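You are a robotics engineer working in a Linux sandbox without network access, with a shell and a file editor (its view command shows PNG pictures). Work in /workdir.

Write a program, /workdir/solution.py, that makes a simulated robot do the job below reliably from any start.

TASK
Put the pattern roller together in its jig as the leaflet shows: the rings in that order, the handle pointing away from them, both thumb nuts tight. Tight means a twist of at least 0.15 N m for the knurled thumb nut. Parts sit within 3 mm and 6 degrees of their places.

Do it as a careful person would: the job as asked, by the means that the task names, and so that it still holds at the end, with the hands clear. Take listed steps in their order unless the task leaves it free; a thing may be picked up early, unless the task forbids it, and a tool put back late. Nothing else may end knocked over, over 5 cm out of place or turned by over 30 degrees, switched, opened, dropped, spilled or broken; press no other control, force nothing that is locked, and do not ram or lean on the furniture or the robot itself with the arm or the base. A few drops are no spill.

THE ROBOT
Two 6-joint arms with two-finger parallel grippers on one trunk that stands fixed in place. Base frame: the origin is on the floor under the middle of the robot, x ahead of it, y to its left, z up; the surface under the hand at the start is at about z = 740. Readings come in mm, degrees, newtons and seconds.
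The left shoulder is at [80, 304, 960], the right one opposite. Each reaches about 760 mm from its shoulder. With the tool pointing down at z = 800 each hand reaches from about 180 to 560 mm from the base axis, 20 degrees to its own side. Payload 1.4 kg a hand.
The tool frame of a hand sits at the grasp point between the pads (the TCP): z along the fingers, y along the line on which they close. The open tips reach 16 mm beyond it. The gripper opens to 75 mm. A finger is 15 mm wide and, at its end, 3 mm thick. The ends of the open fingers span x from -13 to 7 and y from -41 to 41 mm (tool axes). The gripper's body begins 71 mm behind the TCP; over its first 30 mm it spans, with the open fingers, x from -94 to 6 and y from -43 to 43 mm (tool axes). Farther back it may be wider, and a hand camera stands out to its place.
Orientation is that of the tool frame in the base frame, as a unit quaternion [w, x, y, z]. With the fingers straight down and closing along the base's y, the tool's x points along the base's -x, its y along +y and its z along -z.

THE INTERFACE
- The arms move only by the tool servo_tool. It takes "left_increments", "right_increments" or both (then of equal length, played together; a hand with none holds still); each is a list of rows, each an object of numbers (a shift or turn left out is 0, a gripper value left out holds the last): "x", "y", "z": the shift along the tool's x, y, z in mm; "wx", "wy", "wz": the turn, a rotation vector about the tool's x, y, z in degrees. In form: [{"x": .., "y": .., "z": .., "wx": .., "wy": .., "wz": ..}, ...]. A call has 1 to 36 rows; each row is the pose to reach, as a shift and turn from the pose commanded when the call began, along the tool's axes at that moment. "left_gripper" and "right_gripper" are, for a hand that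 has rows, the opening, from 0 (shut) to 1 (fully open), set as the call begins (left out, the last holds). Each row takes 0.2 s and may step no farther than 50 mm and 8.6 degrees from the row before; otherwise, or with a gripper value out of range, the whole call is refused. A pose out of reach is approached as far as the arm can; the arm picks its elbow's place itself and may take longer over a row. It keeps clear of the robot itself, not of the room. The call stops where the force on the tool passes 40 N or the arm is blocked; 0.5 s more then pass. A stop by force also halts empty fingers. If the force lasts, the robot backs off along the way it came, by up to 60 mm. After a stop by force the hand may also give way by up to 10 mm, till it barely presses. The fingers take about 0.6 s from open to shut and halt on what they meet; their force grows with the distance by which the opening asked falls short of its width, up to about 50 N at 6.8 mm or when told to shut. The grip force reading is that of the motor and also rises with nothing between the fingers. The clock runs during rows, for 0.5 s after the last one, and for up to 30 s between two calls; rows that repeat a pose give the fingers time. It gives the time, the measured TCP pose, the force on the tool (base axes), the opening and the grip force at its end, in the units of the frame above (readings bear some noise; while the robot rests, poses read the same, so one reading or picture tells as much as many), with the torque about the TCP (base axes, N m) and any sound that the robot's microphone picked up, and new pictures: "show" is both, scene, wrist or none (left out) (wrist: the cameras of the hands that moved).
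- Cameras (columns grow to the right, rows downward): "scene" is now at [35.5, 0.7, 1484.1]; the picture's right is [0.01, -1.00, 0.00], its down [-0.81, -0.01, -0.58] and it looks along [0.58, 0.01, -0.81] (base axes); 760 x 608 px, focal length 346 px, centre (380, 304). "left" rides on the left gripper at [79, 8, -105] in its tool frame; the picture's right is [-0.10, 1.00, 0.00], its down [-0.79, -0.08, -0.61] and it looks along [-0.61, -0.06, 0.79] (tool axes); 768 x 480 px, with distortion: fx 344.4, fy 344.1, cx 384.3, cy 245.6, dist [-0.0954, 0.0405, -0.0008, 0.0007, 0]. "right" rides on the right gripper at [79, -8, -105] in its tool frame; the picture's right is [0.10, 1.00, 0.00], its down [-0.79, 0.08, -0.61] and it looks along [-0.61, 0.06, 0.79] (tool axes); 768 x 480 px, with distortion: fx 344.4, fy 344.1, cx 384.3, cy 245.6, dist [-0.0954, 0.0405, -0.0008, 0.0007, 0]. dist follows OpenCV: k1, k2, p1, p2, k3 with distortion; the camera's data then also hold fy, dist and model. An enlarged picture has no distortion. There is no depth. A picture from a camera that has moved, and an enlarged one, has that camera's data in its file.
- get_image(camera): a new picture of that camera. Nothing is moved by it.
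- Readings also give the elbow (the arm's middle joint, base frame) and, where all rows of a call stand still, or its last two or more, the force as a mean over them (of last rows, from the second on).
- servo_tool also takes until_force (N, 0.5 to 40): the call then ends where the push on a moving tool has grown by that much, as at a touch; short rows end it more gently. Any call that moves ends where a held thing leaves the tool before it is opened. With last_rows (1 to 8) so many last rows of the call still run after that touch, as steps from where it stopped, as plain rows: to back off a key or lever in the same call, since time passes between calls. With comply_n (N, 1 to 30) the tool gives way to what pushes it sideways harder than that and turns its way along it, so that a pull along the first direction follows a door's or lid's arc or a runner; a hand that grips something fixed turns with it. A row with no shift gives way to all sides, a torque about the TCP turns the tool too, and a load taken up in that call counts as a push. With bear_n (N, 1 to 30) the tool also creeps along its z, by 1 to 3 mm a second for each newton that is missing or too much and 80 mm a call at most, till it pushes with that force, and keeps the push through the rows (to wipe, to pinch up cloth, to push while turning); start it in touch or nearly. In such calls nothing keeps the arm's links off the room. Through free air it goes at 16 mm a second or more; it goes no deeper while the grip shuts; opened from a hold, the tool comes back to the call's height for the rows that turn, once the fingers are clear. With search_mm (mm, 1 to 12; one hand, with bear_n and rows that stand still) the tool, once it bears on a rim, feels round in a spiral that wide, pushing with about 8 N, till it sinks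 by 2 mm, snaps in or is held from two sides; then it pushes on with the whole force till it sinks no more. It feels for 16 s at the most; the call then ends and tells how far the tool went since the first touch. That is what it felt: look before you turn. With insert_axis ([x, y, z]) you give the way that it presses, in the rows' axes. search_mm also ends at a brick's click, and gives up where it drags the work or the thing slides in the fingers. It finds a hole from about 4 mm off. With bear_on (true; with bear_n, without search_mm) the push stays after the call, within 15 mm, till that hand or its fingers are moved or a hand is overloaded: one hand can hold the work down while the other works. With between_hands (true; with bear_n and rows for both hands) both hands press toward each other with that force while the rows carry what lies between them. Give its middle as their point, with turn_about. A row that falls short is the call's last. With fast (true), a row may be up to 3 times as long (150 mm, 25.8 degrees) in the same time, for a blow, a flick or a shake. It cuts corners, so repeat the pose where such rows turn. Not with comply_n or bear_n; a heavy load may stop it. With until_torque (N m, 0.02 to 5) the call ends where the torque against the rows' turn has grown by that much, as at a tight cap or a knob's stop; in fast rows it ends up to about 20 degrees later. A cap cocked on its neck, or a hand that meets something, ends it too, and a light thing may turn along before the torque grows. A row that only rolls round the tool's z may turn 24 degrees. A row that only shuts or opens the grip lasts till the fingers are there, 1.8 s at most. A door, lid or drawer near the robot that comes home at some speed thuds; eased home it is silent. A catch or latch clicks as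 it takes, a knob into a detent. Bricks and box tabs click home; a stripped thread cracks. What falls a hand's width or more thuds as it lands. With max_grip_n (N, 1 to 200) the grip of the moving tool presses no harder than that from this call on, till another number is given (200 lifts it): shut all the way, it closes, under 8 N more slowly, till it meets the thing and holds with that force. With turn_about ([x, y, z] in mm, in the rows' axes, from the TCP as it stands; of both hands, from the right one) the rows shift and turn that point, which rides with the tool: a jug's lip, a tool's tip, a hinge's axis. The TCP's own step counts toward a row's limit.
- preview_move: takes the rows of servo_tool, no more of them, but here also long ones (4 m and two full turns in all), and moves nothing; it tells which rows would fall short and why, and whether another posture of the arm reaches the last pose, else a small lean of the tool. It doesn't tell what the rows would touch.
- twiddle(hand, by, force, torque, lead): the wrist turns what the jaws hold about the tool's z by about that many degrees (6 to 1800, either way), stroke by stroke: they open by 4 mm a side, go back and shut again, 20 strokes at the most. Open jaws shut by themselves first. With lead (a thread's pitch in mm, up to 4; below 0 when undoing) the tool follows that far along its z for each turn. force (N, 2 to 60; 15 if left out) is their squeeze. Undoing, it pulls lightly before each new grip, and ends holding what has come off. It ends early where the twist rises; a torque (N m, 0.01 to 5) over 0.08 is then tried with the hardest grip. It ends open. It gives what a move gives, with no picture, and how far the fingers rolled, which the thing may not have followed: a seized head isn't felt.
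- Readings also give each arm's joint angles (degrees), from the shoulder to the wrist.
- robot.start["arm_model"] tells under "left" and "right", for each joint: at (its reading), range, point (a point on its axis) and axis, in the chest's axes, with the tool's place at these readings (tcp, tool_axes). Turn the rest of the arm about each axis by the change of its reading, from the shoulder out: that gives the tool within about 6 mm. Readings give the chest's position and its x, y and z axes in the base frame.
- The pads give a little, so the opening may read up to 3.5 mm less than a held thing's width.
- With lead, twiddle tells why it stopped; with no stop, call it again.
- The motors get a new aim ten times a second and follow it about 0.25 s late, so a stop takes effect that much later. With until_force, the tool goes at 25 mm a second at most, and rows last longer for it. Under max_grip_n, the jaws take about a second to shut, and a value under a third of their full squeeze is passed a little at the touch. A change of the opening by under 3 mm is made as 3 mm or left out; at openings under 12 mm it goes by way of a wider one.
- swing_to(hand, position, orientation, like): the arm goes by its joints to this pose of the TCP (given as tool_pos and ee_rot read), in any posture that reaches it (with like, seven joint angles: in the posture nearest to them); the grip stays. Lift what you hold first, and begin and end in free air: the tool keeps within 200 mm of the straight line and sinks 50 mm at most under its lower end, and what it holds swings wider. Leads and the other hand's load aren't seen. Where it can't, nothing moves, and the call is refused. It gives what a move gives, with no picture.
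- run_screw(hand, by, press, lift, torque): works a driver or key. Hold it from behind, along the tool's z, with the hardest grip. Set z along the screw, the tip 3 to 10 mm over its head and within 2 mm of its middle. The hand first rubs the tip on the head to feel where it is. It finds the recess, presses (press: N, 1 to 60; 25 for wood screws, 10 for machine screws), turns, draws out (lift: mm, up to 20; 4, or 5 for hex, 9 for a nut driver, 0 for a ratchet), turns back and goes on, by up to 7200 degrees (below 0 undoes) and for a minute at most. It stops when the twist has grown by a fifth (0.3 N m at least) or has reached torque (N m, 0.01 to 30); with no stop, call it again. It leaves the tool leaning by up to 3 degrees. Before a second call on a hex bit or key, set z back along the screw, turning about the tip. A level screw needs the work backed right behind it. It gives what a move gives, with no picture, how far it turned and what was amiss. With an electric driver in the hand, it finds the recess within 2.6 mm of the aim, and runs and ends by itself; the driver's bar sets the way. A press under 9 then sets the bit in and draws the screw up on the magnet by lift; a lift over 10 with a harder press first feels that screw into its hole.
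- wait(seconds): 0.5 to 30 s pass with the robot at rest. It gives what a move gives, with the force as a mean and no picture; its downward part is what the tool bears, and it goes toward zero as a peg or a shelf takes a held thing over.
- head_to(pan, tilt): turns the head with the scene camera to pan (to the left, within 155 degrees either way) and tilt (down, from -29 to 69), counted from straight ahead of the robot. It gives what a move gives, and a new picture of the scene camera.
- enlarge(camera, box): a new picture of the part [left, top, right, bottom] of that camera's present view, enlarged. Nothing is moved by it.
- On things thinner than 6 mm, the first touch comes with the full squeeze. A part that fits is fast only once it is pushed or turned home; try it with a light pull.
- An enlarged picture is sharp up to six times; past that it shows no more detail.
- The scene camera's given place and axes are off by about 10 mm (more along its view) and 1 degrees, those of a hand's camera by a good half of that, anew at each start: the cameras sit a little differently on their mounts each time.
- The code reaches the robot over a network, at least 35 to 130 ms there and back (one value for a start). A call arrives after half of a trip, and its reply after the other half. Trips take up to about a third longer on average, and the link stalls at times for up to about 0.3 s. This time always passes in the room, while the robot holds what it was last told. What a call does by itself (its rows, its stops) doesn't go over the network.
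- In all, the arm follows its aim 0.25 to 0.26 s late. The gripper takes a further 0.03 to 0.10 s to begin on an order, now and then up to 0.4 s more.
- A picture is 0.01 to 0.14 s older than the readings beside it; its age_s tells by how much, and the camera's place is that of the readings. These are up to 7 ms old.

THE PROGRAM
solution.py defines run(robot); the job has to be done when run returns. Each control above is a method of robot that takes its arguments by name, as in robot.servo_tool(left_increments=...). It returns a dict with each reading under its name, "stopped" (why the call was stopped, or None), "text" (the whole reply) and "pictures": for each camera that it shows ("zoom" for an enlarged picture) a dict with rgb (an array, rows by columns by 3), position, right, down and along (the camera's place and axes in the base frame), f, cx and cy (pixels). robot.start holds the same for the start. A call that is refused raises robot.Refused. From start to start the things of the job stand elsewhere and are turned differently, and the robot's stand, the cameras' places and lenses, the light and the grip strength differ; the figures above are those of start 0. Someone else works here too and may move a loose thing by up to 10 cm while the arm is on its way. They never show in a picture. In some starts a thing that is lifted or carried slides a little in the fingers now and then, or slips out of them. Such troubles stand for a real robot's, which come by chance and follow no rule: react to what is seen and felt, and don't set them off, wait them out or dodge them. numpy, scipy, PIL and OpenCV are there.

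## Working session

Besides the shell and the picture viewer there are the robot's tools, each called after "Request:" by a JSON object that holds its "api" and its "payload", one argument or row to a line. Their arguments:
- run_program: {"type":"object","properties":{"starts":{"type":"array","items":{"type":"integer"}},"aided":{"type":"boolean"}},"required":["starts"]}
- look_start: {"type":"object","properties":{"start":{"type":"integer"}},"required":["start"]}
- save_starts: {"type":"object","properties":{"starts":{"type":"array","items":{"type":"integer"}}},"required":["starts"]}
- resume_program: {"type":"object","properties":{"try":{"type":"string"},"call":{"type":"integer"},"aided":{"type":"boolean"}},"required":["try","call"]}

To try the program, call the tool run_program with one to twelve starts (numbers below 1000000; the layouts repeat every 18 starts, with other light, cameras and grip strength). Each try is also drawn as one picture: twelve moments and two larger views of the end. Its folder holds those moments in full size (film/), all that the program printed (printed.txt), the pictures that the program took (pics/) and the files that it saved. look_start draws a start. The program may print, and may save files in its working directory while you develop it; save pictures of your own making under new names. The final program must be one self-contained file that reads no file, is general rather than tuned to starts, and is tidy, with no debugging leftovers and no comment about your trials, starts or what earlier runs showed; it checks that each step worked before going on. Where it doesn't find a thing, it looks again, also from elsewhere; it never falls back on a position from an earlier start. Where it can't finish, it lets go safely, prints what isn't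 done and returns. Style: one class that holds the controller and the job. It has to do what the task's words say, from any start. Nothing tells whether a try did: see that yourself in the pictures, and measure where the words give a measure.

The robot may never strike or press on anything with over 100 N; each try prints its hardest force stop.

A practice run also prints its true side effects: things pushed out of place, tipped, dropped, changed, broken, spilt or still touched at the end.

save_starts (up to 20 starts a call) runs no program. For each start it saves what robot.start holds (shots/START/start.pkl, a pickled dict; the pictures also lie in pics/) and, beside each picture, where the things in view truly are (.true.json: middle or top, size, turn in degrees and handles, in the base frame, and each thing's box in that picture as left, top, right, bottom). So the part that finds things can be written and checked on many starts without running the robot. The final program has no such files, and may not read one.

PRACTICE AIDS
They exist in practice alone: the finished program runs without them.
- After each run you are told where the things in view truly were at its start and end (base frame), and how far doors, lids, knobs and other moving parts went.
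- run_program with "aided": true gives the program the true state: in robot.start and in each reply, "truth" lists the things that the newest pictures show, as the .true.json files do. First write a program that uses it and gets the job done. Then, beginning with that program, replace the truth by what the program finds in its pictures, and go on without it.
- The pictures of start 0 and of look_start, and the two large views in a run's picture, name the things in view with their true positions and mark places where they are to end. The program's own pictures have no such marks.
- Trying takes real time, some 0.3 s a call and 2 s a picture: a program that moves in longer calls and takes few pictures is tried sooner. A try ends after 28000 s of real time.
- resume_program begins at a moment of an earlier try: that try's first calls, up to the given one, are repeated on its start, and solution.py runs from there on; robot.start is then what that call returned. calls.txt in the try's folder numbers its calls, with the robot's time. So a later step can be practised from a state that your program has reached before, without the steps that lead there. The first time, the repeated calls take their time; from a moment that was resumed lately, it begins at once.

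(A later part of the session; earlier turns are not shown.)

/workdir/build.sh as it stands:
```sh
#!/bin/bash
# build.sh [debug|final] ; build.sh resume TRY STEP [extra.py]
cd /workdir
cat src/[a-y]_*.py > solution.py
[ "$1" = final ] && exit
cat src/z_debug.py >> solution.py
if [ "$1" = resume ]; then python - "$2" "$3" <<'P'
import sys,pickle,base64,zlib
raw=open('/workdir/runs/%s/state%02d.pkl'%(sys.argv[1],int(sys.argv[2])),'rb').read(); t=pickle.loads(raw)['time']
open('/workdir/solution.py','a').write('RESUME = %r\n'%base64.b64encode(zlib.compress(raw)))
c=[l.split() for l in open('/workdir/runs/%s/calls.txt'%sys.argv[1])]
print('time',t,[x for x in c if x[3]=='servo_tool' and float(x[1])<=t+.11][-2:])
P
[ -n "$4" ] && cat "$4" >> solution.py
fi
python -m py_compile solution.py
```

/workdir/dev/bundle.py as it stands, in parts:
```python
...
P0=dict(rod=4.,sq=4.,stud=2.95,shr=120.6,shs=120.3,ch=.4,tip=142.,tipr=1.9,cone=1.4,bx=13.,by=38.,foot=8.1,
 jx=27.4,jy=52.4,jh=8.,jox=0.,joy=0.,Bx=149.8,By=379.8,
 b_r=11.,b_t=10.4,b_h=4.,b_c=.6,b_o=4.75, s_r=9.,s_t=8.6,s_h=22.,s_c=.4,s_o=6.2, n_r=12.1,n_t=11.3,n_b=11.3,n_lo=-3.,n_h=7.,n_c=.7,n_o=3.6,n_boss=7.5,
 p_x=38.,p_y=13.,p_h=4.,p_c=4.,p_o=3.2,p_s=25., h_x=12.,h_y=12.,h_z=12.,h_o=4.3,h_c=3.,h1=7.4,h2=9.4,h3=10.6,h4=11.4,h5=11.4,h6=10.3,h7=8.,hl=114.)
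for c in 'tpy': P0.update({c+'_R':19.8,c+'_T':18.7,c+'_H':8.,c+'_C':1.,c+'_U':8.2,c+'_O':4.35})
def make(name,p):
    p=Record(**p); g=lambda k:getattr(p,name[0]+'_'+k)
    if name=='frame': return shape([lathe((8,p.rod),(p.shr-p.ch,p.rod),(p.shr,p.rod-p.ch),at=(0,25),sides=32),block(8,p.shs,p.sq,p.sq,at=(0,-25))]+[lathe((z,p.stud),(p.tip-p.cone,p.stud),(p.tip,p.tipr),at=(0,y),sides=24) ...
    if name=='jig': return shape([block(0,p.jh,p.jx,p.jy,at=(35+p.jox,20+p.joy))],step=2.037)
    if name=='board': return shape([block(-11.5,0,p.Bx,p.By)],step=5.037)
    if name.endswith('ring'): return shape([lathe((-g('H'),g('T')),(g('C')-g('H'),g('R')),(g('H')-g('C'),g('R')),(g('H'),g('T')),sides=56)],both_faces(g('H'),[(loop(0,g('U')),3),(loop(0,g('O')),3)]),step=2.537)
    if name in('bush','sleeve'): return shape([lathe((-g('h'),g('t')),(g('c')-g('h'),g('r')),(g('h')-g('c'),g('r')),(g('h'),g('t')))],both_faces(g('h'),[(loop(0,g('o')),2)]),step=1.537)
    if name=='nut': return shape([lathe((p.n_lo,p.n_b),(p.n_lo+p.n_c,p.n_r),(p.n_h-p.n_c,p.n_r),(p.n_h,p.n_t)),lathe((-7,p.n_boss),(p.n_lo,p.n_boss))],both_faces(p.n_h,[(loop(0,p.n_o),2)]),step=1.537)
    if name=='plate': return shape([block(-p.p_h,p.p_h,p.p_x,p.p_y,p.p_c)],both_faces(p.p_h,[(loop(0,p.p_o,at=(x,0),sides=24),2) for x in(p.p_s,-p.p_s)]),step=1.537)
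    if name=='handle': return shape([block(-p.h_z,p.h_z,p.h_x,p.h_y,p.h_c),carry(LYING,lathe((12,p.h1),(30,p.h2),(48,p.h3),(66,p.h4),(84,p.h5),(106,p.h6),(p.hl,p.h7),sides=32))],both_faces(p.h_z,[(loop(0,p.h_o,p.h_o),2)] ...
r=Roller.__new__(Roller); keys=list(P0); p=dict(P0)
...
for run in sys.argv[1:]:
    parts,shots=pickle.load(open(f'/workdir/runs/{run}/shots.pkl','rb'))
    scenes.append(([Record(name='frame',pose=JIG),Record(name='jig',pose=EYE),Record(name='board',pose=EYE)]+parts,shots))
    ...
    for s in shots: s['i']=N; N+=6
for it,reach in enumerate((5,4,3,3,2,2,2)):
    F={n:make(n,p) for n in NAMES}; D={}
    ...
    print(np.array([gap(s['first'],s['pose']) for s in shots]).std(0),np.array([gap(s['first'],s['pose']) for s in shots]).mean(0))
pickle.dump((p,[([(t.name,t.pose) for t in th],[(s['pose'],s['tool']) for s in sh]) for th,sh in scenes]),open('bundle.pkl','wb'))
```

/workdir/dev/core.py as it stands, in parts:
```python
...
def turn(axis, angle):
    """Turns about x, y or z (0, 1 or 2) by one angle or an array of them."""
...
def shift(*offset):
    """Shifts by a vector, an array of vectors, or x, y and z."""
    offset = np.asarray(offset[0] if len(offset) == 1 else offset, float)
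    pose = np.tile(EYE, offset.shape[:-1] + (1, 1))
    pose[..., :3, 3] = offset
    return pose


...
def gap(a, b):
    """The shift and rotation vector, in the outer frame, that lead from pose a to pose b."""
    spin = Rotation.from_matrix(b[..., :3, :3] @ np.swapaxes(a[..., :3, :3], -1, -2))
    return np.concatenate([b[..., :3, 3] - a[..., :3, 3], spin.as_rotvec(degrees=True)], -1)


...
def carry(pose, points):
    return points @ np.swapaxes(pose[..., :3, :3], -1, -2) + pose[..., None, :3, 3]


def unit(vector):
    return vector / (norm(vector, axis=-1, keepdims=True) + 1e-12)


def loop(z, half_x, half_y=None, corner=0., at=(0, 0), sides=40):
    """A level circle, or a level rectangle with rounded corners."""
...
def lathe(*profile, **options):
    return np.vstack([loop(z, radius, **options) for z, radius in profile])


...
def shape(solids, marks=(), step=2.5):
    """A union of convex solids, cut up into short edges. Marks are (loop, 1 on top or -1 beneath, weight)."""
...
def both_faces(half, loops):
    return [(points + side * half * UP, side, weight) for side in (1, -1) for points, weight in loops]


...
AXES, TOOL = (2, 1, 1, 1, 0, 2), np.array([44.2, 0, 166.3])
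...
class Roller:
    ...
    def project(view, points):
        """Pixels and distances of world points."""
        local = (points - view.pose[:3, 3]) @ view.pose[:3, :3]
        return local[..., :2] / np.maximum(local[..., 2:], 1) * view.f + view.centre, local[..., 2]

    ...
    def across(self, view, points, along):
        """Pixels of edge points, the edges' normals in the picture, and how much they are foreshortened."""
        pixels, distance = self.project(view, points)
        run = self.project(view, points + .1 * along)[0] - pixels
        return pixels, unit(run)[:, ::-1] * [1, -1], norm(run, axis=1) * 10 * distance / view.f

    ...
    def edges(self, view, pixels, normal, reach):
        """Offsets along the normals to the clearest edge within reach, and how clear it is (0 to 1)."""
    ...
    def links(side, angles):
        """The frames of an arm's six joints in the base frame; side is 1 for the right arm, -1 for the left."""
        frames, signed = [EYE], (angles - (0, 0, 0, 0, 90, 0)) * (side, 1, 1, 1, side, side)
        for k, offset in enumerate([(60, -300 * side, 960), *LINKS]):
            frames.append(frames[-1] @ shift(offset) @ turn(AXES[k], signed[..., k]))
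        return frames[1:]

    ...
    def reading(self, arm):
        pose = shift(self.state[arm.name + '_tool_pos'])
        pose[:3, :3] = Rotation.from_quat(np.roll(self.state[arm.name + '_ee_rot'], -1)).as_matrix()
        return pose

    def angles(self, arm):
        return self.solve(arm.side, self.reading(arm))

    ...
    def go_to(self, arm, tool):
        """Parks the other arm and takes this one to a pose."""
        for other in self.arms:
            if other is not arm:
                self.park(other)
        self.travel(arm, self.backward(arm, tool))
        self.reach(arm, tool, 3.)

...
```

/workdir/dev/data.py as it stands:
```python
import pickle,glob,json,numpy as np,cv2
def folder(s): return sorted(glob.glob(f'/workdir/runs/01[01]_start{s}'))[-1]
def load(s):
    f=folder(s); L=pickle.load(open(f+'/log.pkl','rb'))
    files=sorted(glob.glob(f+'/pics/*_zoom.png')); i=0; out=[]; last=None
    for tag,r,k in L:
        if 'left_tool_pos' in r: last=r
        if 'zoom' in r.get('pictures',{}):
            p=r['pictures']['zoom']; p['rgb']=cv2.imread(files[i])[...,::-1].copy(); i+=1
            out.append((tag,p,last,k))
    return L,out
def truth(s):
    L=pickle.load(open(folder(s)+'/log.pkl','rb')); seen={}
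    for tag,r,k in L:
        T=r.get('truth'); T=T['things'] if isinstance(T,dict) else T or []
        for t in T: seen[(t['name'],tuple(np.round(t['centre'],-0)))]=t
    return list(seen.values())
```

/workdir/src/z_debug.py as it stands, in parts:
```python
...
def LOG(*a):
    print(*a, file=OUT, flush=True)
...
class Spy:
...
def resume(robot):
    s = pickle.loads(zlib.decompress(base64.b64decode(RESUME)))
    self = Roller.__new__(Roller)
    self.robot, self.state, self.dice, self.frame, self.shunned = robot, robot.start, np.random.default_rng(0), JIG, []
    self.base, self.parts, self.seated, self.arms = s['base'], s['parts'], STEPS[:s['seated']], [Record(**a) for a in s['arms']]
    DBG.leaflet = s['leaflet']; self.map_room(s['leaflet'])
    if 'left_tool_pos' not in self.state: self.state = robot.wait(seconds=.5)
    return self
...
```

View /workdir/pics/m.png

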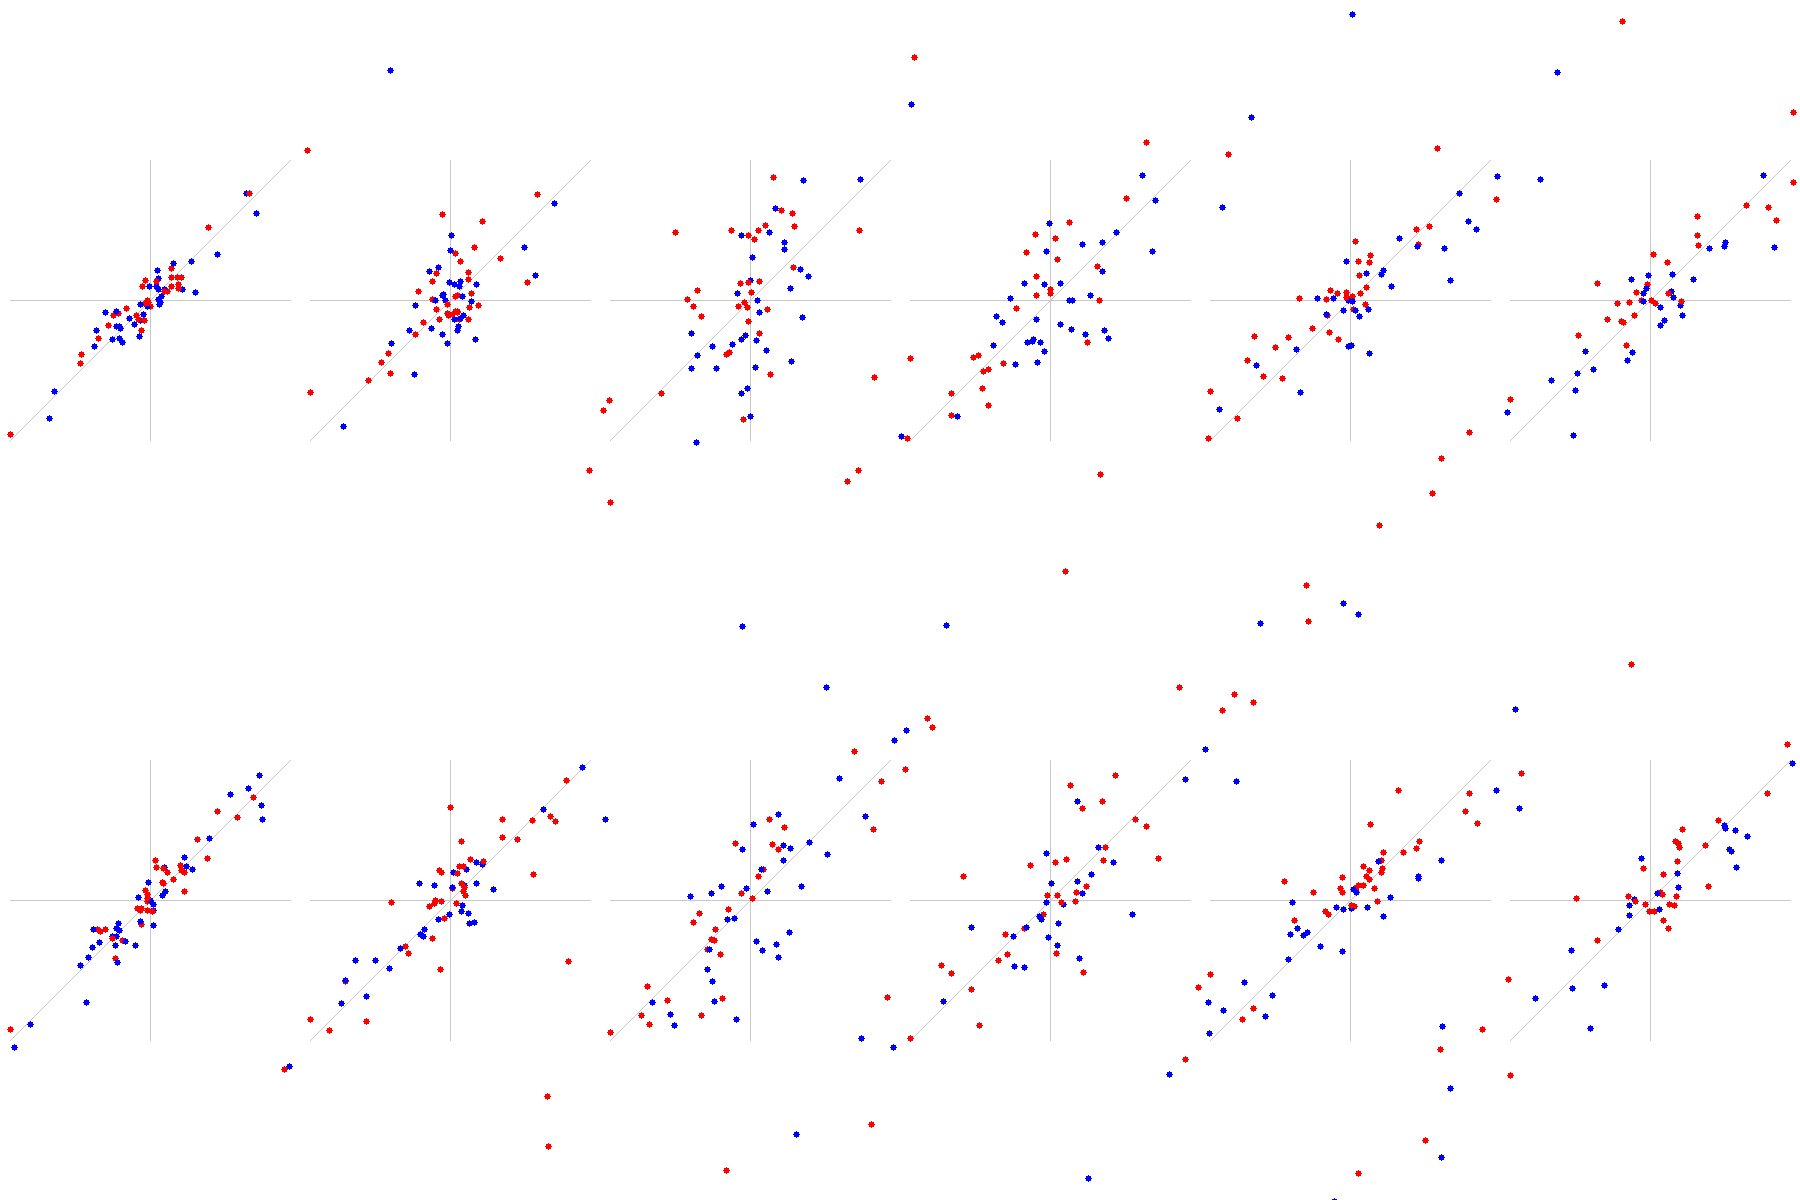

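```bash
cd /workdir/dev && cat > an6.py <<'P'
from lab import *
import pickle
log=pickle.load(open('/workdir/runs/016_start5/log.pkl','rb'))
r=Roller.__new__(Roller); r.base=log[0]['base']
for name in('right','left'):
    L=[l for l in log if l['arm']==name]; side=1 if name=='right' else -1
    fk=lambda q: r.links(side,q)[-1]@shift(TOOL)
    print(name,L[0]['before'],L[0]['joints'])
    R=turn(2,-side*L[0]['before'][0])[:3,:3]; R6=np.kron(np.eye(2),R)
    want=np.array([gap(fk(l['before']),fk(l['before']+l['want'])) for l in L])@R6.T
    got=np.array([gap(fk(l['before']),fk(l['after'])) for l in L])@R6.T
    tt=[l['cam']@inv(l['mount']) for l in L]
    true=np.array([gap(tt[max(k-1,0)],tt[k]) for k in range(len(L))])@R6.T
    print('got-want',(got-want)[2:].std(0),'true-got',(true-got)[2:].std(0),'true-want',(true-want)[2:].std(0))
    d=(true-want)[2:]; print('autocorr',[(np.corrcoef(d[1:,j],d[:-1,j])[0,1].round(2)) for j in range(6)])
    # regress on the last two wants
    X=np.c_[want[3:],want[2:-1]]; Y=(true-want)[3:]
    B=np.linalg.lstsq(X,Y,rcond=None)[0]; print('resid',(Y-X@B).std(0)); print(B.T[:3])
    J=np.array([l['joints'] for l in L]); A=np.array([l['after'] for l in L]); print('joint reading vs solved',np.diff(J,axis=0).std(0),(np.diff(J,axis=0)[:,[0,1,3,4,5,6]]-np.diff(A,axis=0)).std(0))
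    print(np.c_[[l['n'] for l in L],want[:,:3],got[:,:3],true[:,:3]][:28])
P
python an6.py
```

```text
right [ 42.32  37.18  65.63  58.93 102.57  29.53] [43.0, 38.0, 0.0, 66.8, 59.5, 103.2, 30.4]
got-want [0.73 0.69 1.11 0.22 0.17 0.21] true-got [0.18 0.95 0.35 0.08 0.07 0.14] true-want [0.76 1.27 1.26 0.21 0.18 0.27]
autocorr [np.float64(-0.44), np.float64(-0.24), np.float64(-0.37), np.float64(-0.42), np.float64(-0.29), np.float64(-0.37)]
resid [0.56 0.83 1.08 0.15 0.13 0.16]
[[-0.09  0.01  0.11  0.1   0.19 -0.06  0.16  0.02  0.04 -0.01  0.46 -0.13]
 [ 0.35 -0.24 -0.08  0.32  1.25 -0.12 -0.08  0.11 -0.14 -0.07 -0.53  0.01]
 [ 0.08 -0.02 -0.03 -0.24  0.17  0.16 -0.39  0.    0.   -0.32 -1.57 -0.05]]
joint reading vs solved [0.37 0.28 0.   0.54 0.71 0.69 0.97] [0.06 0.1  0.14 0.12 0.08 0.07]
[[  2.    -8.46   5.8  -13.1   -7.14   4.34 -12.     0.     0.     0.  ]
 [  2.     8.41  -5.87  13.21   7.73  -6.36  12.5    7.84  -3.92  12.9 ]
 [  5.     0.17   0.33  -0.82   1.45   0.85  -0.1    1.3   -0.19   0.26]
 [  2.   -10.83   8.01  -5.32 -10.59   8.42  -7.7  -10.47   7.55  -8.79]
 [  2.    -1.65  -0.71   0.22  -1.59  -0.71   0.6   -1.92   0.58   1.01]
 [  5.     3.28   5.97  -0.85   2.48   5.99  -0.7    2.72   3.85  -0.99]
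 [  2.     2.49  -3.24   2.09   2.29  -1.95   1.     2.18  -0.96   1.25]
 [  2.    -1.77  -4.07   1.6   -0.61  -3.64   1.6   -0.95  -2.6    1.46]
 [  5.     0.76  -3.89   1.18  -0.83  -4.92   0.2   -0.4   -5.47   0.43]
 [  2.     6.25   1.93   0.49   6.41   0.65   2.5    6.14   1.13   2.69]
 [  2.     0.99  -1.26   1.1    0.97  -1.02  -0.3    1.16  -1.09  -0.15]
 [  5.    -0.69  -0.52  -0.4    0.98   0.33   1.3    0.89  -0.7    1.35]
 [  2.     1.75   0.41  -0.69   0.63   0.1   -1.7    0.57   0.72  -1.66]
 [  2.    -2.13   1.96   3.6   -1.05   1.23   2.8   -0.64  -0.2    3.19]
 [  5.     3.63  -0.97  -0.59   2.77  -0.22   0.8    2.63  -0.06   0.63]
 [  2.    -1.1   -1.96  -0.05  -1.    -1.25  -0.9   -1.12   0.09  -1.23]
 [  2.    -1.42   0.13   2.21  -0.57   0.11   3.    -0.55  -0.73   3.13]
 [  5.    -1.18  -0.3   -1.08  -2.09  -0.81   0.3   -2.24  -0.83   0.57]
 [  2.     0.71   0.86  -2.67   0.03   0.78  -2.3    0.26   1.69  -2.37]
 [  2.     0.62   6.94   4.29   0.81   6.83   4.2    0.52   5.53   4.12]
 [  5.    -0.35   2.64  -0.8   -0.42   1.47  -2.3   -0.12   1.64  -2.63]
 [  2.     4.3   -7.97   2.12   3.55  -6.35   1.9    3.39  -4.81   1.77]
 [  2.    -3.19  -0.79   1.24  -2.25  -1.87   1.2   -2.17  -2.47   1.49]
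 [  5.     4.     2.99   2.16   3.56   2.57   1.7    3.44   1.54   1.96]
 [  2.    -0.77  -0.18   0.47   0.     0.     0.     0.01  -0.     0.  ]
 [  2.   -14.3   -1.66  -9.69 -13.62  -0.99  -7.1  -13.39  -0.92  -7.56]
 [  5.     2.22   5.24  -1.12   2.06   4.49  -3.     1.81   6.08  -3.2 ]
 [  2.    -2.37  -4.63   1.78  -2.51  -3.94   1.1   -2.33  -3.17   0.95]]
left [ 26.44  19.52  91.24  46.59  61.15 -52.97] [27.4, 20.7, 0.0, 91.9, 47.6, 62.1, -51.7]
got-want [0.78 0.76 1.05 0.2  0.24 0.21] true-got [0.19 1.16 0.6  0.11 0.09 0.18] true-want [0.74 1.44 1.47 0.2  0.26 0.29]
autocorr [np.float64(-0.29), np.float64(-0.18), np.float64(-0.31), np.float64(-0.26), np.float64(-0.31), np.float64(-0.32)]
resid [0.6  0.84 0.9  0.15 0.15 0.18]
[[ 0.01  0.01  0.05 -0.02  0.45 -0.13 -0.08 -0.01 -0.02  0.08 -0.52  0.14]
 [-0.15 -0.35 -0.06  0.69 -0.61  0.05 -0.03  0.2  -0.01 -0.51 -0.29  0.08]
 [ 0.28  0.11  0.02  0.41  1.95 -0.9  -0.21 -0.04  0.07  0.04 -0.74  0.24]]
joint reading vs solved [0.39 0.46 0.   0.73 0.83 0.59 0.95] [0.06 0.08 0.12 0.14 0.09 0.09]
[[  2.   -10.21  -4.82 -14.25  -8.87  -5.3  -13.6    0.     0.     0.  ]
 [  2.    10.18   4.85  14.3   10.12   5.7   12.6   10.09   3.58  11.15]
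 [  5.     0.74  -3.11   2.07   1.7   -1.39   3.     1.85  -1.91   3.33]
 [  2.    -5.14  -4.59  -2.68  -6.72  -4.46  -4.    -6.55  -2.39  -4.13]
 [  2.    -4.08   0.76  -6.25  -3.89   0.41  -4.4   -3.89   0.47  -3.62]
 [  5.     0.86   0.72   1.1    1.34  -0.23  -0.8    1.39  -0.04  -1.15]
 [  2.    10.07   4.15   8.86  10.25   3.87  10.9    9.86   1.52  10.75]
 [  2.     1.87  -1.17   2.32   1.12  -0.67   0.5    1.35   1.03  -0.13]
 [  5.     7.71   4.4    3.14   7.34   4.99   3.6    7.06   4.02   3.3 ]
 [  2.    -4.86   2.62  -4.36  -4.02   2.02  -4.    -3.94   1.34  -3.41]
 [  2.   -11.02  -4.05  -2.54 -10.38  -2.93  -2.9  -10.33  -2.47  -2.49]
 [  5.     3.59  -2.28   4.24   2.81  -1.84   3.3    2.75  -0.72   2.63]
 [  2.   -11.89   2.35  -2.18 -11.13   1.05  -0.5  -11.13   1.89   0.61]
 [  2.     1.74  -1.49  -1.94   1.47  -0.94  -1.8    1.3   -2.45  -1.34]
 [  5.     1.88   0.78  -1.28   1.48   0.62  -1.2    1.6    0.15  -1.43]
 [  2.    -5.82   7.06 -11.    -5.17   6.81 -10.6   -5.34   6.62  -9.79]
 [  2.    -0.44  -1.67  -1.46  -1.57  -1.34  -2.2   -1.61  -1.49  -2.09]
 [  5.     7.52  -1.38   0.33   7.42  -1.22  -0.2    7.68   0.32  -1.03]
 [  2.     1.96  -1.09   1.89   1.34  -1.12   0.1    1.45  -0.61  -0.42]
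 [  2.    -1.42  -3.09   1.31  -0.05  -3.49   2.4   -0.28  -3.46   2.94]
 [  5.     3.36  -3.25  12.46   2.1   -2.2   10.4    2.17  -4.5    8.89]
 [  2.     2.09  -0.02   3.32   2.95  -0.1    4.8    3.09  -0.14   4.97]
 [  2.    -5.32   4.51  -2.87  -4.87   3.27  -2.3   -4.93   3.42  -1.73]
 [  5.     3.83  -6.09   0.99   2.62  -6.62   0.     2.96  -4.56  -0.9 ]
 [  2.    -0.96   0.43   0.62  -0.98   0.4    1.2   -1.07   0.03   1.45]
 [  2.    -1.91  -0.24  -3.19  -1.34   0.23  -1.4   -1.39   0.23  -0.95]
 [  5.    -1.57   0.01  -1.46  -1.47   0.5   -2.5   -1.48   0.02  -2.58]
 [  2.     0.09  -3.92   4.63   0.75  -4.21   3.8    0.86  -3.04   3.73]]
```

```bash
cd /workdir && cat > dev/x6.py <<'P'
def run(robot):
    self = resume(Spy(robot)); rng = np.random.default_rng(1)
    arm, pose = self.arms[1], shift(30, -5, 185) @ turn(2, 10) @ turn(1, 180 - 25)
    self.go_to(arm, pose)
    R = self.reading(arm)[:3, :3].T; H = turn(2, -self.angles(arm)[0])[:3, :3]
    def go(points, **k):
        self.state = robot.servo_tool(right_increments=[dict(zip('xyz', map(float, R @ H.T @ p))) for p in points], **k)
        return H @ self.reading(arm)[:3, 3]
    def line(d, n, hold=1): return [np.array(d) * min(1, (i + 1) / n) for i in range(n + hold)]
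    def dith(d, n, amp, m, hold=1):
        return line(d, n, 0) + [np.array(d) + amp * (1 - i / m) * np.array([np.cos(i * np.pi / 2), np.cos(i * np.pi / 2) * .7, np.sin(i * np.pi / 2)]) for i in range(m)] + [np.array(d, float)] * hold
    styles = dict(slow=lambda d: line(d, 5), fast=lambda d: line(d, 1, 2), crawl=lambda d: line(d, 20), hold=lambda d: line(d, 3, 10), dither=lambda d: dith(d, 2, 2.5, 16),
                  ease=lambda d: [np.array(d) * (1 - .55 ** (i + 1)) for i in range(8)] + [np.array(d, float)])
    for name, style in styles.items():
        go(style((0, 0, 7.))); out = []
        for k in range(6):
            a = go(style((0, 0, -7.))); b = go(style((0, 0, 7.))); out.append(np.r_[a + (0, 0, 7), b])
        go(style((0, 0, -7.)))
        out = np.array(out) - np.r_[out[0][3:], out[0][3:]]
        LOG(name, 'repeat'); LOG(out)
        cmd = np.zeros(3); out = []
        for k in range(16):
            d = rng.normal(size=3) * 2 - cmd * .7 if k < 15 else -cmd; cmd = cmd + d
            out.append(go(style(d)) - cmd)
        LOG(name, 'random sd', (np.std(out, axis=0) * 100).round())
        cmd = np.zeros(3); out = []
        for k in range(9):
            d = np.array([0, 0, -4.]) if k < 8 else -cmd; cmd = cmd + d
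            out.append(go(style(d)) - cmd)
        LOG(name, 'descent'); LOG((np.array(out) - out[0]).T)
P
./build.sh resume 015_start5 0 dev/x6.py
```

```text
time 57.8 [['30', '53.8', 's', 'servo_tool'], ['32', '57.8', 's', 'servo_tool']]
```

Request:
{"api": "resume_program", "payload": {
  "try": "015_start5",
  "call": 32
}}

```text
start 5: the program ran to its end; ended at 759 s after 235 calls; force stops 0; side effects: none; picture: runs/017_start5/film.png
truly, at the start (base frame, mm): white bush middle [307.0, 98.0, 756.0], turned -147.0 degrees; teal pattern ring middle [520.0, 287.0, 760.0], turned -128.0 degrees; yellow pattern ring middle [463.0, 127.0, 760.0], turned 38.0 degrees; pink pattern ring middle [477.0, 198.0, 760.0], turned 76.0 degrees; pink pattern ring middle [241.0, 139.0, 760.0], turned -16.0 degrees; teal pattern ring middle [282.0, 356.0, 760.0], turned -131.0 degrees; yellow pattern ring middle [277.0, 226.0, 760.0], turned -40.0 degrees; white bush middle [362.0, 28.0, 756.0], turned 169.0 degrees; black sleeve middle [264.0, -154.0, 774.0], turned -9.0 degrees; black sleeve middle [450.0, -327.0, 774.0], turned 103.0 degrees; wooden handle middle [410.0, -181.0, 764.0], turned -93.0 degrees; side plate middle [350.0, -180.0, 761.0], turned -87.0 degrees; knurled thumb nut middle [476.0, -11.0, 759.0], turned -126.0 degrees; knurled thumb nut middle [481.0, -69.0, 759.0], turned -68.0 degrees; roller frame middle [420.0, 40.0, 823.0], turned -90.0 degrees; roller project board middle [385.0, 20.0, 753.0], turned -90.0 degrees
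truly, at the end (base frame, mm): white bush middle [307.0, 98.0, 756.0], turned -147.0 degrees; teal pattern ring middle [520.0, 287.0, 760.0], turned -128.0 degrees; yellow pattern ring middle [463.0, 127.0, 760.0], turned 38.0 degrees; pink pattern ring middle [477.0, 198.0, 760.0], turned 76.0 degrees; pink pattern ring middle [241.0, 139.0, 760.0], turned -16.0 degrees; teal pattern ring middle [282.0, 356.0, 760.0], turned -131.0 degrees; yellow pattern ring middle [277.0, 226.0, 760.0], turned -40.0 degrees; white bush middle [362.0, 28.0, 756.0], turned 169.0 degrees; black sleeve middle [264.0, -154.0, 774.0], turned -9.0 degrees; wooden handle middle [410.0, -181.0, 764.0], turned -93.0 degrees; side plate middle [350.0, -180.0, 761.0], turned -87.0 degrees; knurled thumb nut middle [476.0, -11.0, 759.0], turned -126.0 degrees; knurled thumb nut middle [481.0, -69.0, 759.0], turned -68.0 degrees; roller frame middle [420.0, 40.0, 823.0], turned -90.0 degrees; roller project board middle [385.0, 20.0, 753.0], turned -90.0 degrees; roller leaflet middle [695.0, 82.0, 873.0], turned -88.0 degrees
```

```bash
cd /workdir && cat runs/017_start5/out.txt
```

```text
       travel right to [ 30.  -5. 185.] h10 l25 r-0 pace [36. 36. 36.]
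slow repeat
[[-0.5  0.3  0.4  0.   0.   0. ]
 [ 0.1  0.4 -0.1 -0.6  0.7 -1.9]
 [-0.3  0.8  1.6  1.   0.6  0.5]
 [-0.2  1.3 -0.1  0.9  1.3  0.5]
 [ 0.1  0.2 -0.6  1.5  0.6  0.3]
 [-0.5  0.5 -1.1  1.   0.7 -1. ]]
slow random sd [39. 62. 87.]
slow descent
[[ 0.   0.7  0.5  0.5 -0.2  0.1  0.7  0.6  0.1]
 [ 0.   0.9  0.7  0.2 -0.2  0.   0.6  0.   1.6]
 [ 0.   0.7  1.5  1.8  1.   1.4  2.   1.4 -0.4]]
fast repeat
[[-1.  -0.2  0.4  0.   0.   0. ]
 [-0.4 -0.3  0.8 -0.3  0.7 -0.9]
 [-1.3 -0.4 -1.  -1.1  0.4 -1.4]
 [-1.7  0.3  0.7 -0.1  0.3  1.1]
 [-0.  -0.5  1.5  0.1  0.1 -0.1]
 [-0.3 -0.2  0.8  0.5 -0.2  0.1]]
fast random sd [56. 48. 81.]
fast descent
[[ 0.  -1.4 -1.  -1.2 -1.1 -1.2 -0.5 -0.4 -0.7]
 [ 0.   0.1 -0.  -0.1 -0.5 -0.7 -0.9 -0.6  1.5]
 [ 0.   0.   0.8  1.   1.1  1.2  2.2  1.5  0.8]]
crawl repeat
[[ 0.4 -0.8  1.8  0.   0.   0. ]
 [-0.2  0.3  0.4  1.9 -0.3  2.5]
 [ 0.2 -0.4  1.   1.8  0.2  2.3]
 [-0.5 -0.8  1.   1.6  0.6  2. ]
 [ 1.1 -0.1  2.6  0.5  0.1  0.7]
 [ 0.7  0.2  1.4  1.8  0.2  1.1]]
crawl random sd [69. 42. 71.]
crawl descent
[[ 0.   0.  -0.8  1.2  0.3  0.6  0.  -1.   2. ]
 [ 0.  -0.6 -0.5 -0.7 -0.1 -0.7 -0.1  0.1 -0.3]
 [ 0.   0.1  1.4  2.3  0.4  0.6  1.2  0.9  0.4]]
hold repeat
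[[-1.4  0.1  0.3  0.   0.   0. ]
 [-0.3 -0.   1.6 -0.9  0.2 -1.8]
 [-1.4  0.3  0.2  0.3  1.2 -0.7]
 [-1.4  0.6  0.   0.4  0.3  1.1]
 [-2.1  0.8  0.4 -1.7  1.5 -0.3]
 [-1.3 -0.3  0.9 -1.7  0.7 -1.2]]
hold random sd [ 62.  41. 100.]
hold descent
[[ 0.   0.1  0.1 -0.2  0.2  0.4  0.1  0.7 -0.5]
 [ 0.  -0.1 -0.1 -0.8 -0.8 -0.8 -1.1 -1.2 -1.2]
 [ 0.  -1.1 -0.2 -1.8  0.2 -0.1 -0.1  1.  -2.8]]
dither repeat
[[-1.4  0.6 -1.6  0.   0.   0. ]
 [-1.2  0.  -0.9 -1.8  0.8 -1.3]
 [-2.   0.3 -1.4 -1.5 -0.3 -1.4]
 [-1.7  0.6 -0.6 -0.6  0.  -0.5]
 [-0.9  0.4 -0.3 -1.3  0.1 -0.9]
 [-1.3  0.  -1.1 -0.8 -0.  -1.2]]
dither random sd [43. 49. 52.]
dither descent
[[ 0.   0.6 -0.7  0.2  1.  -0.1  1.2 -0.4 -0.1]
 [ 0.   0.2  0.5  0.2  0.4 -0.   0.7 -0.   1.1]
 [ 0.   0.6  0.2  0.2  1.5 -0.2  1.   0.2  0.1]]
ease repeat
[[-1.  -1.1 -1.   0.   0.   0. ]
 [-0.5 -1.   0.4 -0.1 -0.3 -0.4]
 [-2.  -0.4 -1.  -0.5  1.  -0.9]
 [-1.3 -0.3  0.9 -1.1  0.2 -1.1]
 [-2.5  0.2 -0.9 -0.  -0.6  0.1]
 [-1.3  0.8  0.1 -0.5  0.3 -0.3]]
ease random sd [36. 51. 71.]
ease descent
[[ 0.  -0.3  0.2 -0.8 -0.3 -0.4 -0.2 -0.  -0.1]
 [ 0.  -0.4 -0.8 -0.5 -0.7 -0.4 -0.8 -0.6 -0.9]
 [ 0.  -1.6 -0.4 -1.3 -0.7 -1.  -0.6 -0.5 -2.5]]
```

```bash
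cd /workdir && python - <<'P'
import json,glob
f=sorted(glob.glob('shots/18/pics/*scene*.true.json'))[0]
d=json.load(open(f)); d=d['things'] if isinstance(d,dict) else d
for t in d: print({k:v for k,v in t.items() if k!='box'})
P
cd dev && python - <<'P'
s=open('bundle.py').read()
s=s.replace("for c in 'tpy': P0.update({c+'_R':19.8,c+'_T':18.7,c+'_H':8.,c+'_C':1.,c+'_U':8.2,c+'_O':4.35})","for c in 'tpy': P0.update({c+'_T':18.4,c+'_H':8.,c+'_U':7.8,c+'_O':4.35})\nP0.update(h7=5.,h8=9.,hm=110.)")
s=s.replace("""shape([lathe((-g('H'),g('T')),(g('C')-g('H'),g('R')),(g('H')-g('C'),g('R')),(g('H'),g('T')),sides=56)],both_faces(g('H'),[(loop(0,g('U')),3),(loop(0,g('O')),3)]),step=2.537)""","""ring(g)""")
s=s.replace("def make(name,p):","""def ring(g):
    f=shape([lathe((-g('H'),g('T')),(g('H'),g('T')),sides=56)],both_faces(g('H'),[(loop(0,g('U')),3),(loop(0,g('O')),3)]),step=2.537)
    f.weight[~f.crease]=0; f.weight[f.point[:,2]<0]*=(0.01 if os.environ.get('TOP') else 1); return f
import os
def make(name,p):""")
s=s.replace("(106,p.h6),(p.hl,p.h7)","(103,p.h6),(p.hm,p.h8),(p.hl,p.h7)").replace("(5,4,3,3,2,2,2)","(6,5,4,3,3,2,2,2)")
open('bundle2.py','w').write(s)
P
python bundle2.py 014_start5 014_start2 > /tmp/b1.txt & TOP=1 python bundle2.py 014_start5 014_start2; wait; cat /tmp/b1.txt
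```

```text
rod 3.97(0) sq 3.90(0) stud 2.96(0) shr 120.82(3) shs 120.08(4) ch 0.36(1) tip 141.74(3) tipr 1.99(1) cone 1.41(5) bx 13.00(0) by 37.99(1) foot 8.06(1) jx 27.40(0) jy 52.40(1) jh 7.85(1) jox -0.10(1) joy 0.02(1) Bx 149.48(2) By 379.23(5) b_r 10.99(1) b_t 10.42(1) b_h 4.08(1) b_c 0.76(3) b_o 4.75(1) s_r 8.95(1) s_t 8.46(1) s_h 22.25(3) s_c 0.67(4) s_o 6.26(1) n_r 12.26(1) n_t 11.40(0) n_b 11.84(4) n_lo -2.76(5) n_h 7.09(2) n_c 1.63(4) n_o 3.64(1) n_boss 7.06(4) p_x 38.03(1) p_y 13.06(1) p_h 4.01(1) p_c 4.30(5) p_o 3.30(1) p_s 24.97(1) h_x 12.07(1) h_y 12.07(1) h_z 12.00(1) h_o 4.32(1) h_c 3.20(3) h1 7.45(2) h2 9.49(2) h3 11.11(2) h4 11.40(50) h5 11.99(2) h6 10.89(3) h7 5.14(11) hl 113.88(7) t_T 18.74(17) t_H 8.00(24) t_U 7.22(33) t_O 4.35(50) p_T 18.30(1) p_H 8.05(2) p_U 7.97(0) p_O 4.42(1) y_T 18.28(1) y_H 8.05(2) y_U 7.98(0) y_O 4.42(0) h8 9.57(10) hm 109.14(15)
{'frame': '0.21', 'jig': '0.13', 'board': '0.12', 'nut': '0.21', 'bush': '0.22', 'pink ring': '0.15', 'yellow ring': '0.15', 'handle': '0.30', 'sleeve': '0.19', 'plate': '0.15', 'teal ring': '0.08'}
[array([ -35.02, -199.97,    8.94])] 0.013711388876093343
[0.27 0.28 0.23 0.04 0.04 0.02] [ 0.05  0.16 -0.24 -0.01  0.01 -0.  ]
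[array([ -35.13, -199.86,    8.88])] 0.013626884297335959
[0.34 0.25 0.19 0.03 0.06 0.03] [-0.07  0.09 -0.28 -0.01 -0.02 -0.01]
rod 3.97(0) sq 3.90(0) stud 2.96(0) shr 120.84(3) shs 120.11(4) ch 0.37(1) tip 141.76(3) tipr 1.99(1) cone 1.41(5) bx 13.00(0) by 37.99(1) foot 8.07(1) jx 27.40(0) jy 52.40(1) jh 7.87(1) jox -0.10(1) joy 0.01(1) Bx 149.49(2) By 379.27(5) b_r 10.99(1) b_t 10.42(1) b_h 4.09(1) b_c 0.77(3) b_o 4.75(1) s_r 8.95(1) s_t 8.46(1) s_h 22.25(3) s_c 0.67(4) s_o 6.26(1) n_r 12.26(1) n_t 11.40(0) n_b 11.84(4) n_lo -2.74(6) n_h 7.10(1) n_c 1.64(4) n_o 3.64(1) n_boss 7.05(4) p_x 38.03(1) p_y 13.06(1) p_h 4.01(1) p_c 4.30(5) p_o 3.30(1) p_s 24.98(1) h_x 12.07(1) h_y 12.07(1) h_z 12.00(1) h_o 4.32(1) h_c 3.20(3) h1 7.46(2) h2 9.49(2) h3 11.11(2) h4 11.40(50) h5 12.00(2) h6 10.89(3) h7 5.14(11) hl 113.89(7) t_T 18.68(23) t_H 7.65(3) t_U 7.80(50) t_O 4.35(50) p_T 18.30(1) p_H 8.10(1) p_U 7.97(0) p_O 4.42(1) y_T 18.29(1) y_H 8.09(1) y_U 7.98(0) y_O 4.42(0) h8 9.57(10) hm 109.15(15)
{'frame': '0.21', 'jig': '0.13', 'board': '0.12', 'nut': '0.21', 'bush': '0.22', 'pink ring': '0.16', 'yellow ring': '0.14', 'handle': '0.28', 'sleeve': '0.20', 'plate': '0.15', 'teal ring': '0.05'}
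[array([ -35.03, -199.99,    8.94])] 0.013200832343994799
[0.28 0.3  0.22 0.04 0.04 0.02] [ 0.05  0.14 -0.21 -0.    0.01 -0.  ]
[array([ -35.14, -199.88,    8.88])] 0.013111541383657126
[0.35 0.26 0.19 0.03 0.06 0.03] [-0.08  0.08 -0.25 -0.01 -0.02 -0.01]Traceback (most recent call last):
  File "<stdin>", line 2, in <module>
IndexError: list index out of range
```

```bash
cd /workdir/dev && python - <<'P'
s=open('bundle2.py').read()
s=s.replace("P0.update(h7=5.,h8=9.,hm=110.)","P0.update(h1=7.45,h2=9.55,h3=11.15,h4=11.85,h5=12.,h6=10.95,h7=5.1,h8=9.55,hm=109.2,h9=11.7,ha=94.,hb=48.,hc=66.,hd=84.,he=103.,hf=30.)")
s=s.replace("(30,p.h2),(48,p.h3),(66,p.h4),(84,p.h5),(103,p.h6)","(30,p.h2),(48,p.h3),(66,p.h4),(80,p.h5),(94,p.h9),(103,p.h6)")
open('bundle2.py','w').write(s)
P
python bundle2.py 014_start5 014_start2 | head -2 | sed 's/.*h_x/h_x/'; cat t5.py; cat data.py | head -40
```

```text
h_x 12.07(1) h_y 12.07(1) h_z 12.00(1) h_o 4.32(1) h_c 3.19(3) h1 7.47(2) h2 9.44(2) h3 11.24(3) h4 11.76(4) h5 11.96(3) h6 10.82(4) h7 5.15(12) hl 113.89(7) t_T 18.68(23) t_H 7.65(3) t_U 7.80(50) t_O 4.35(50) p_T 18.30(1) p_H 8.10(1) p_U 7.97(0) p_O 4.42(1) y_T 18.29(1) y_H 8.09(1) y_U 7.98(0) y_O 4.42(0) h8 10.17(8) hm 108.46(14) h9 11.50(3) ha 94.00(50) hb 48.00(50) hc 66.00(50) hd 84.00(50) he 103.00(50) hf 30.00(50)
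{'frame': '0.21', 'jig': '0.13', 'board': '0.12', 'nut': '0.20', 'bush': '0.22', 'pink ring': '0.17', 'yellow ring': '0.14', 'handle': '0.34', 'sleeve': '0.19', 'plate': '0.15', 'teal ring': '0.05'}
from fake import *
ims=[]
for s in map(int,sys.argv[1:]) if len(sys.argv)>1 else range(18,36):
    r,v,B=scene(s); b,parts=truthparts(s); t0=time.time()
    screens=[(FITTINGS,EYE),(FRAME,JIG)]; line=''
    for name,k in KINDS.items():
        f=r.detect(v,name,k.count,screens+[(BOARD,EYE)][:0])
        if len(f)<k.count: line+=f' MISSING {name}'
        for sh,P in f:
            screens.append((k.form,P))
            kk,Q,t=min([p for p in parts if p[0] in name],key=lambda p:norm(p[1][:3,3]-P[:3,3]))
            e=P[:3,3]-Q[:3,3]; tilt=np.degrees(np.arccos(min(1,abs(P[2,2]) if name!='nut' else P[2,2])))
            if norm(e)>1.3 or abs(tilt-t)>1.5 or sh<.72: line+=f' [{name} {sh:.2f} {e} {tilt:.0f}/{t}]'
    print(s,'%.1fs'%(time.time()-t0),line)
    ims.append(draw(r,v,screens))
if len(sys.argv)>1: show([i[250:1000,300:2100] for i in ims])
import pickle,glob,json,numpy as np,cv2
def folder(s): return sorted(glob.glob(f'/workdir/runs/01[01]_start{s}'))[-1]
def load(s):
    f=folder(s); L=pickle.load(open(f+'/log.pkl','rb'))
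    files=sorted(glob.glob(f+'/pics/*_zoom.png')); i=0; out=[]; last=None
    for tag,r,k in L:
        if 'left_tool_pos' in r: last=r
        if 'zoom' in r.get('pictures',{}):
            p=r['pictures']['zoom']; p['rgb']=cv2.imread(files[i])[...,::-1].copy(); i+=1
            out.append((tag,p,last,k))
    return L,out
def truth(s):
    L=pickle.load(open(folder(s)+'/log.pkl','rb')); seen={}
    for tag,r,k in L:
        T=r.get('truth'); T=T['things'] if isinstance(T,dict) else T or []
        for t in T: seen[(t['name'],tuple(np.round(t['centre'],-0)))]=t
    return list(seen.values())
```

```bash
cd /workdir/dev && cat > an7.py <<'P'
from lab import *
import pickle
p,sc=pickle.load(open('bundle.pkl','rb')); r=Roller.__new__(Roller); rows=[]
for run,(things,poses) in zip(('014_start5','014_start2'),sc):
    shots=pickle.load(open(f'/workdir/runs/{run}/shots.pkl','rb'))[1]
    for name,H in things:
        if name!='handle': continue
        for s,(cam,tool) in zip(shots,poses):
            for v in s['views']:
                v=Record(rgb=cv2.imdecode(v['rgb'],1).astype(np.float32),f=v['f'],centre=v['centre'],pose=cam)
                eye=carry(inv(H),cam[None,:3,3])[0]
                if v.f/norm(eye-(60,0,0))<2.5: continue
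                xs=np.arange(14,113,1.5); prof=lambda x:np.interp(x,(12,48,84,108,114),(7.5,11.2,12,10.3,5.1)); r0=prof(xs); sl=(prof(xs+.1)-prof(xs-.1))/.2
                rho=norm(eye[1:]); c=(r0+sl*(eye[0]-xs))/rho; ok=abs(c)<.8
                for sg in(1,-1):
                    a=np.arctan2(eye[2],eye[1])+sg*np.arccos(c.clip(-1,1)); d=np.c_[0*a,np.cos(a),np.sin(a)]
                    P=np.c_[xs,0*xs,0*xs]+r0[:,None]*d; u,n,seen=r.across(v,carry(H,P),unit(d*sl[:,None]+(1,0,0))@H[:3,:3].T)
                    k=ok&(u>10).all(1)&(u<(755,468)).all(1)
                    if k.sum()<3: continue
                    off,st=r.edges(v,u,n,4); g=((r.project(v,carry(H,P+.1*d))[0]-u)*n).sum(1)*10
                    k&=st>.8; rows+=list(np.c_[xs,r0+off/g][k])
rows=np.array(rows)
for x in np.unique(rows[:,0]): print('%.1f:%.2f'%(x,np.median(rows[rows[:,0]==x,1])),end='  ')
P
python an7.py
```

```text
14.0:7.71  15.5:7.87  17.0:8.03  18.5:8.19  20.0:8.31  21.5:8.51  23.0:8.64  24.5:8.81  26.0:8.96  27.5:9.14  29.0:9.30  30.5:9.47  32.0:9.63  33.5:9.79  35.0:9.97  36.5:10.10  38.0:10.26  39.5:10.43  41.0:10.58  42.5:10.78  44.0:10.91  45.5:11.04  47.0:11.10  48.5:11.12  50.0:11.14  51.5:11.19  53.0:11.26  54.5:11.22  56.0:11.39  57.5:11.39  59.0:11.48  60.5:11.56  62.0:11.66  63.5:11.51  65.0:11.63  66.5:11.50  68.0:11.61  69.5:11.61  71.0:11.68  72.5:11.69  74.0:11.75  75.5:11.80  77.0:11.83  78.5:11.87  80.0:11.92  81.5:12.02  83.0:12.04  84.5:12.01  86.0:12.04  87.5:11.87  89.0:11.70  90.5:11.70  92.0:11.52  93.5:11.51  95.0:11.37  96.5:11.26  98.0:11.16  99.5:11.10  101.0:11.04  102.5:10.90  104.0:10.77  105.5:10.61  107.0:10.48  108.5:9.92  110.0:8.77  111.5:7.34  
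```

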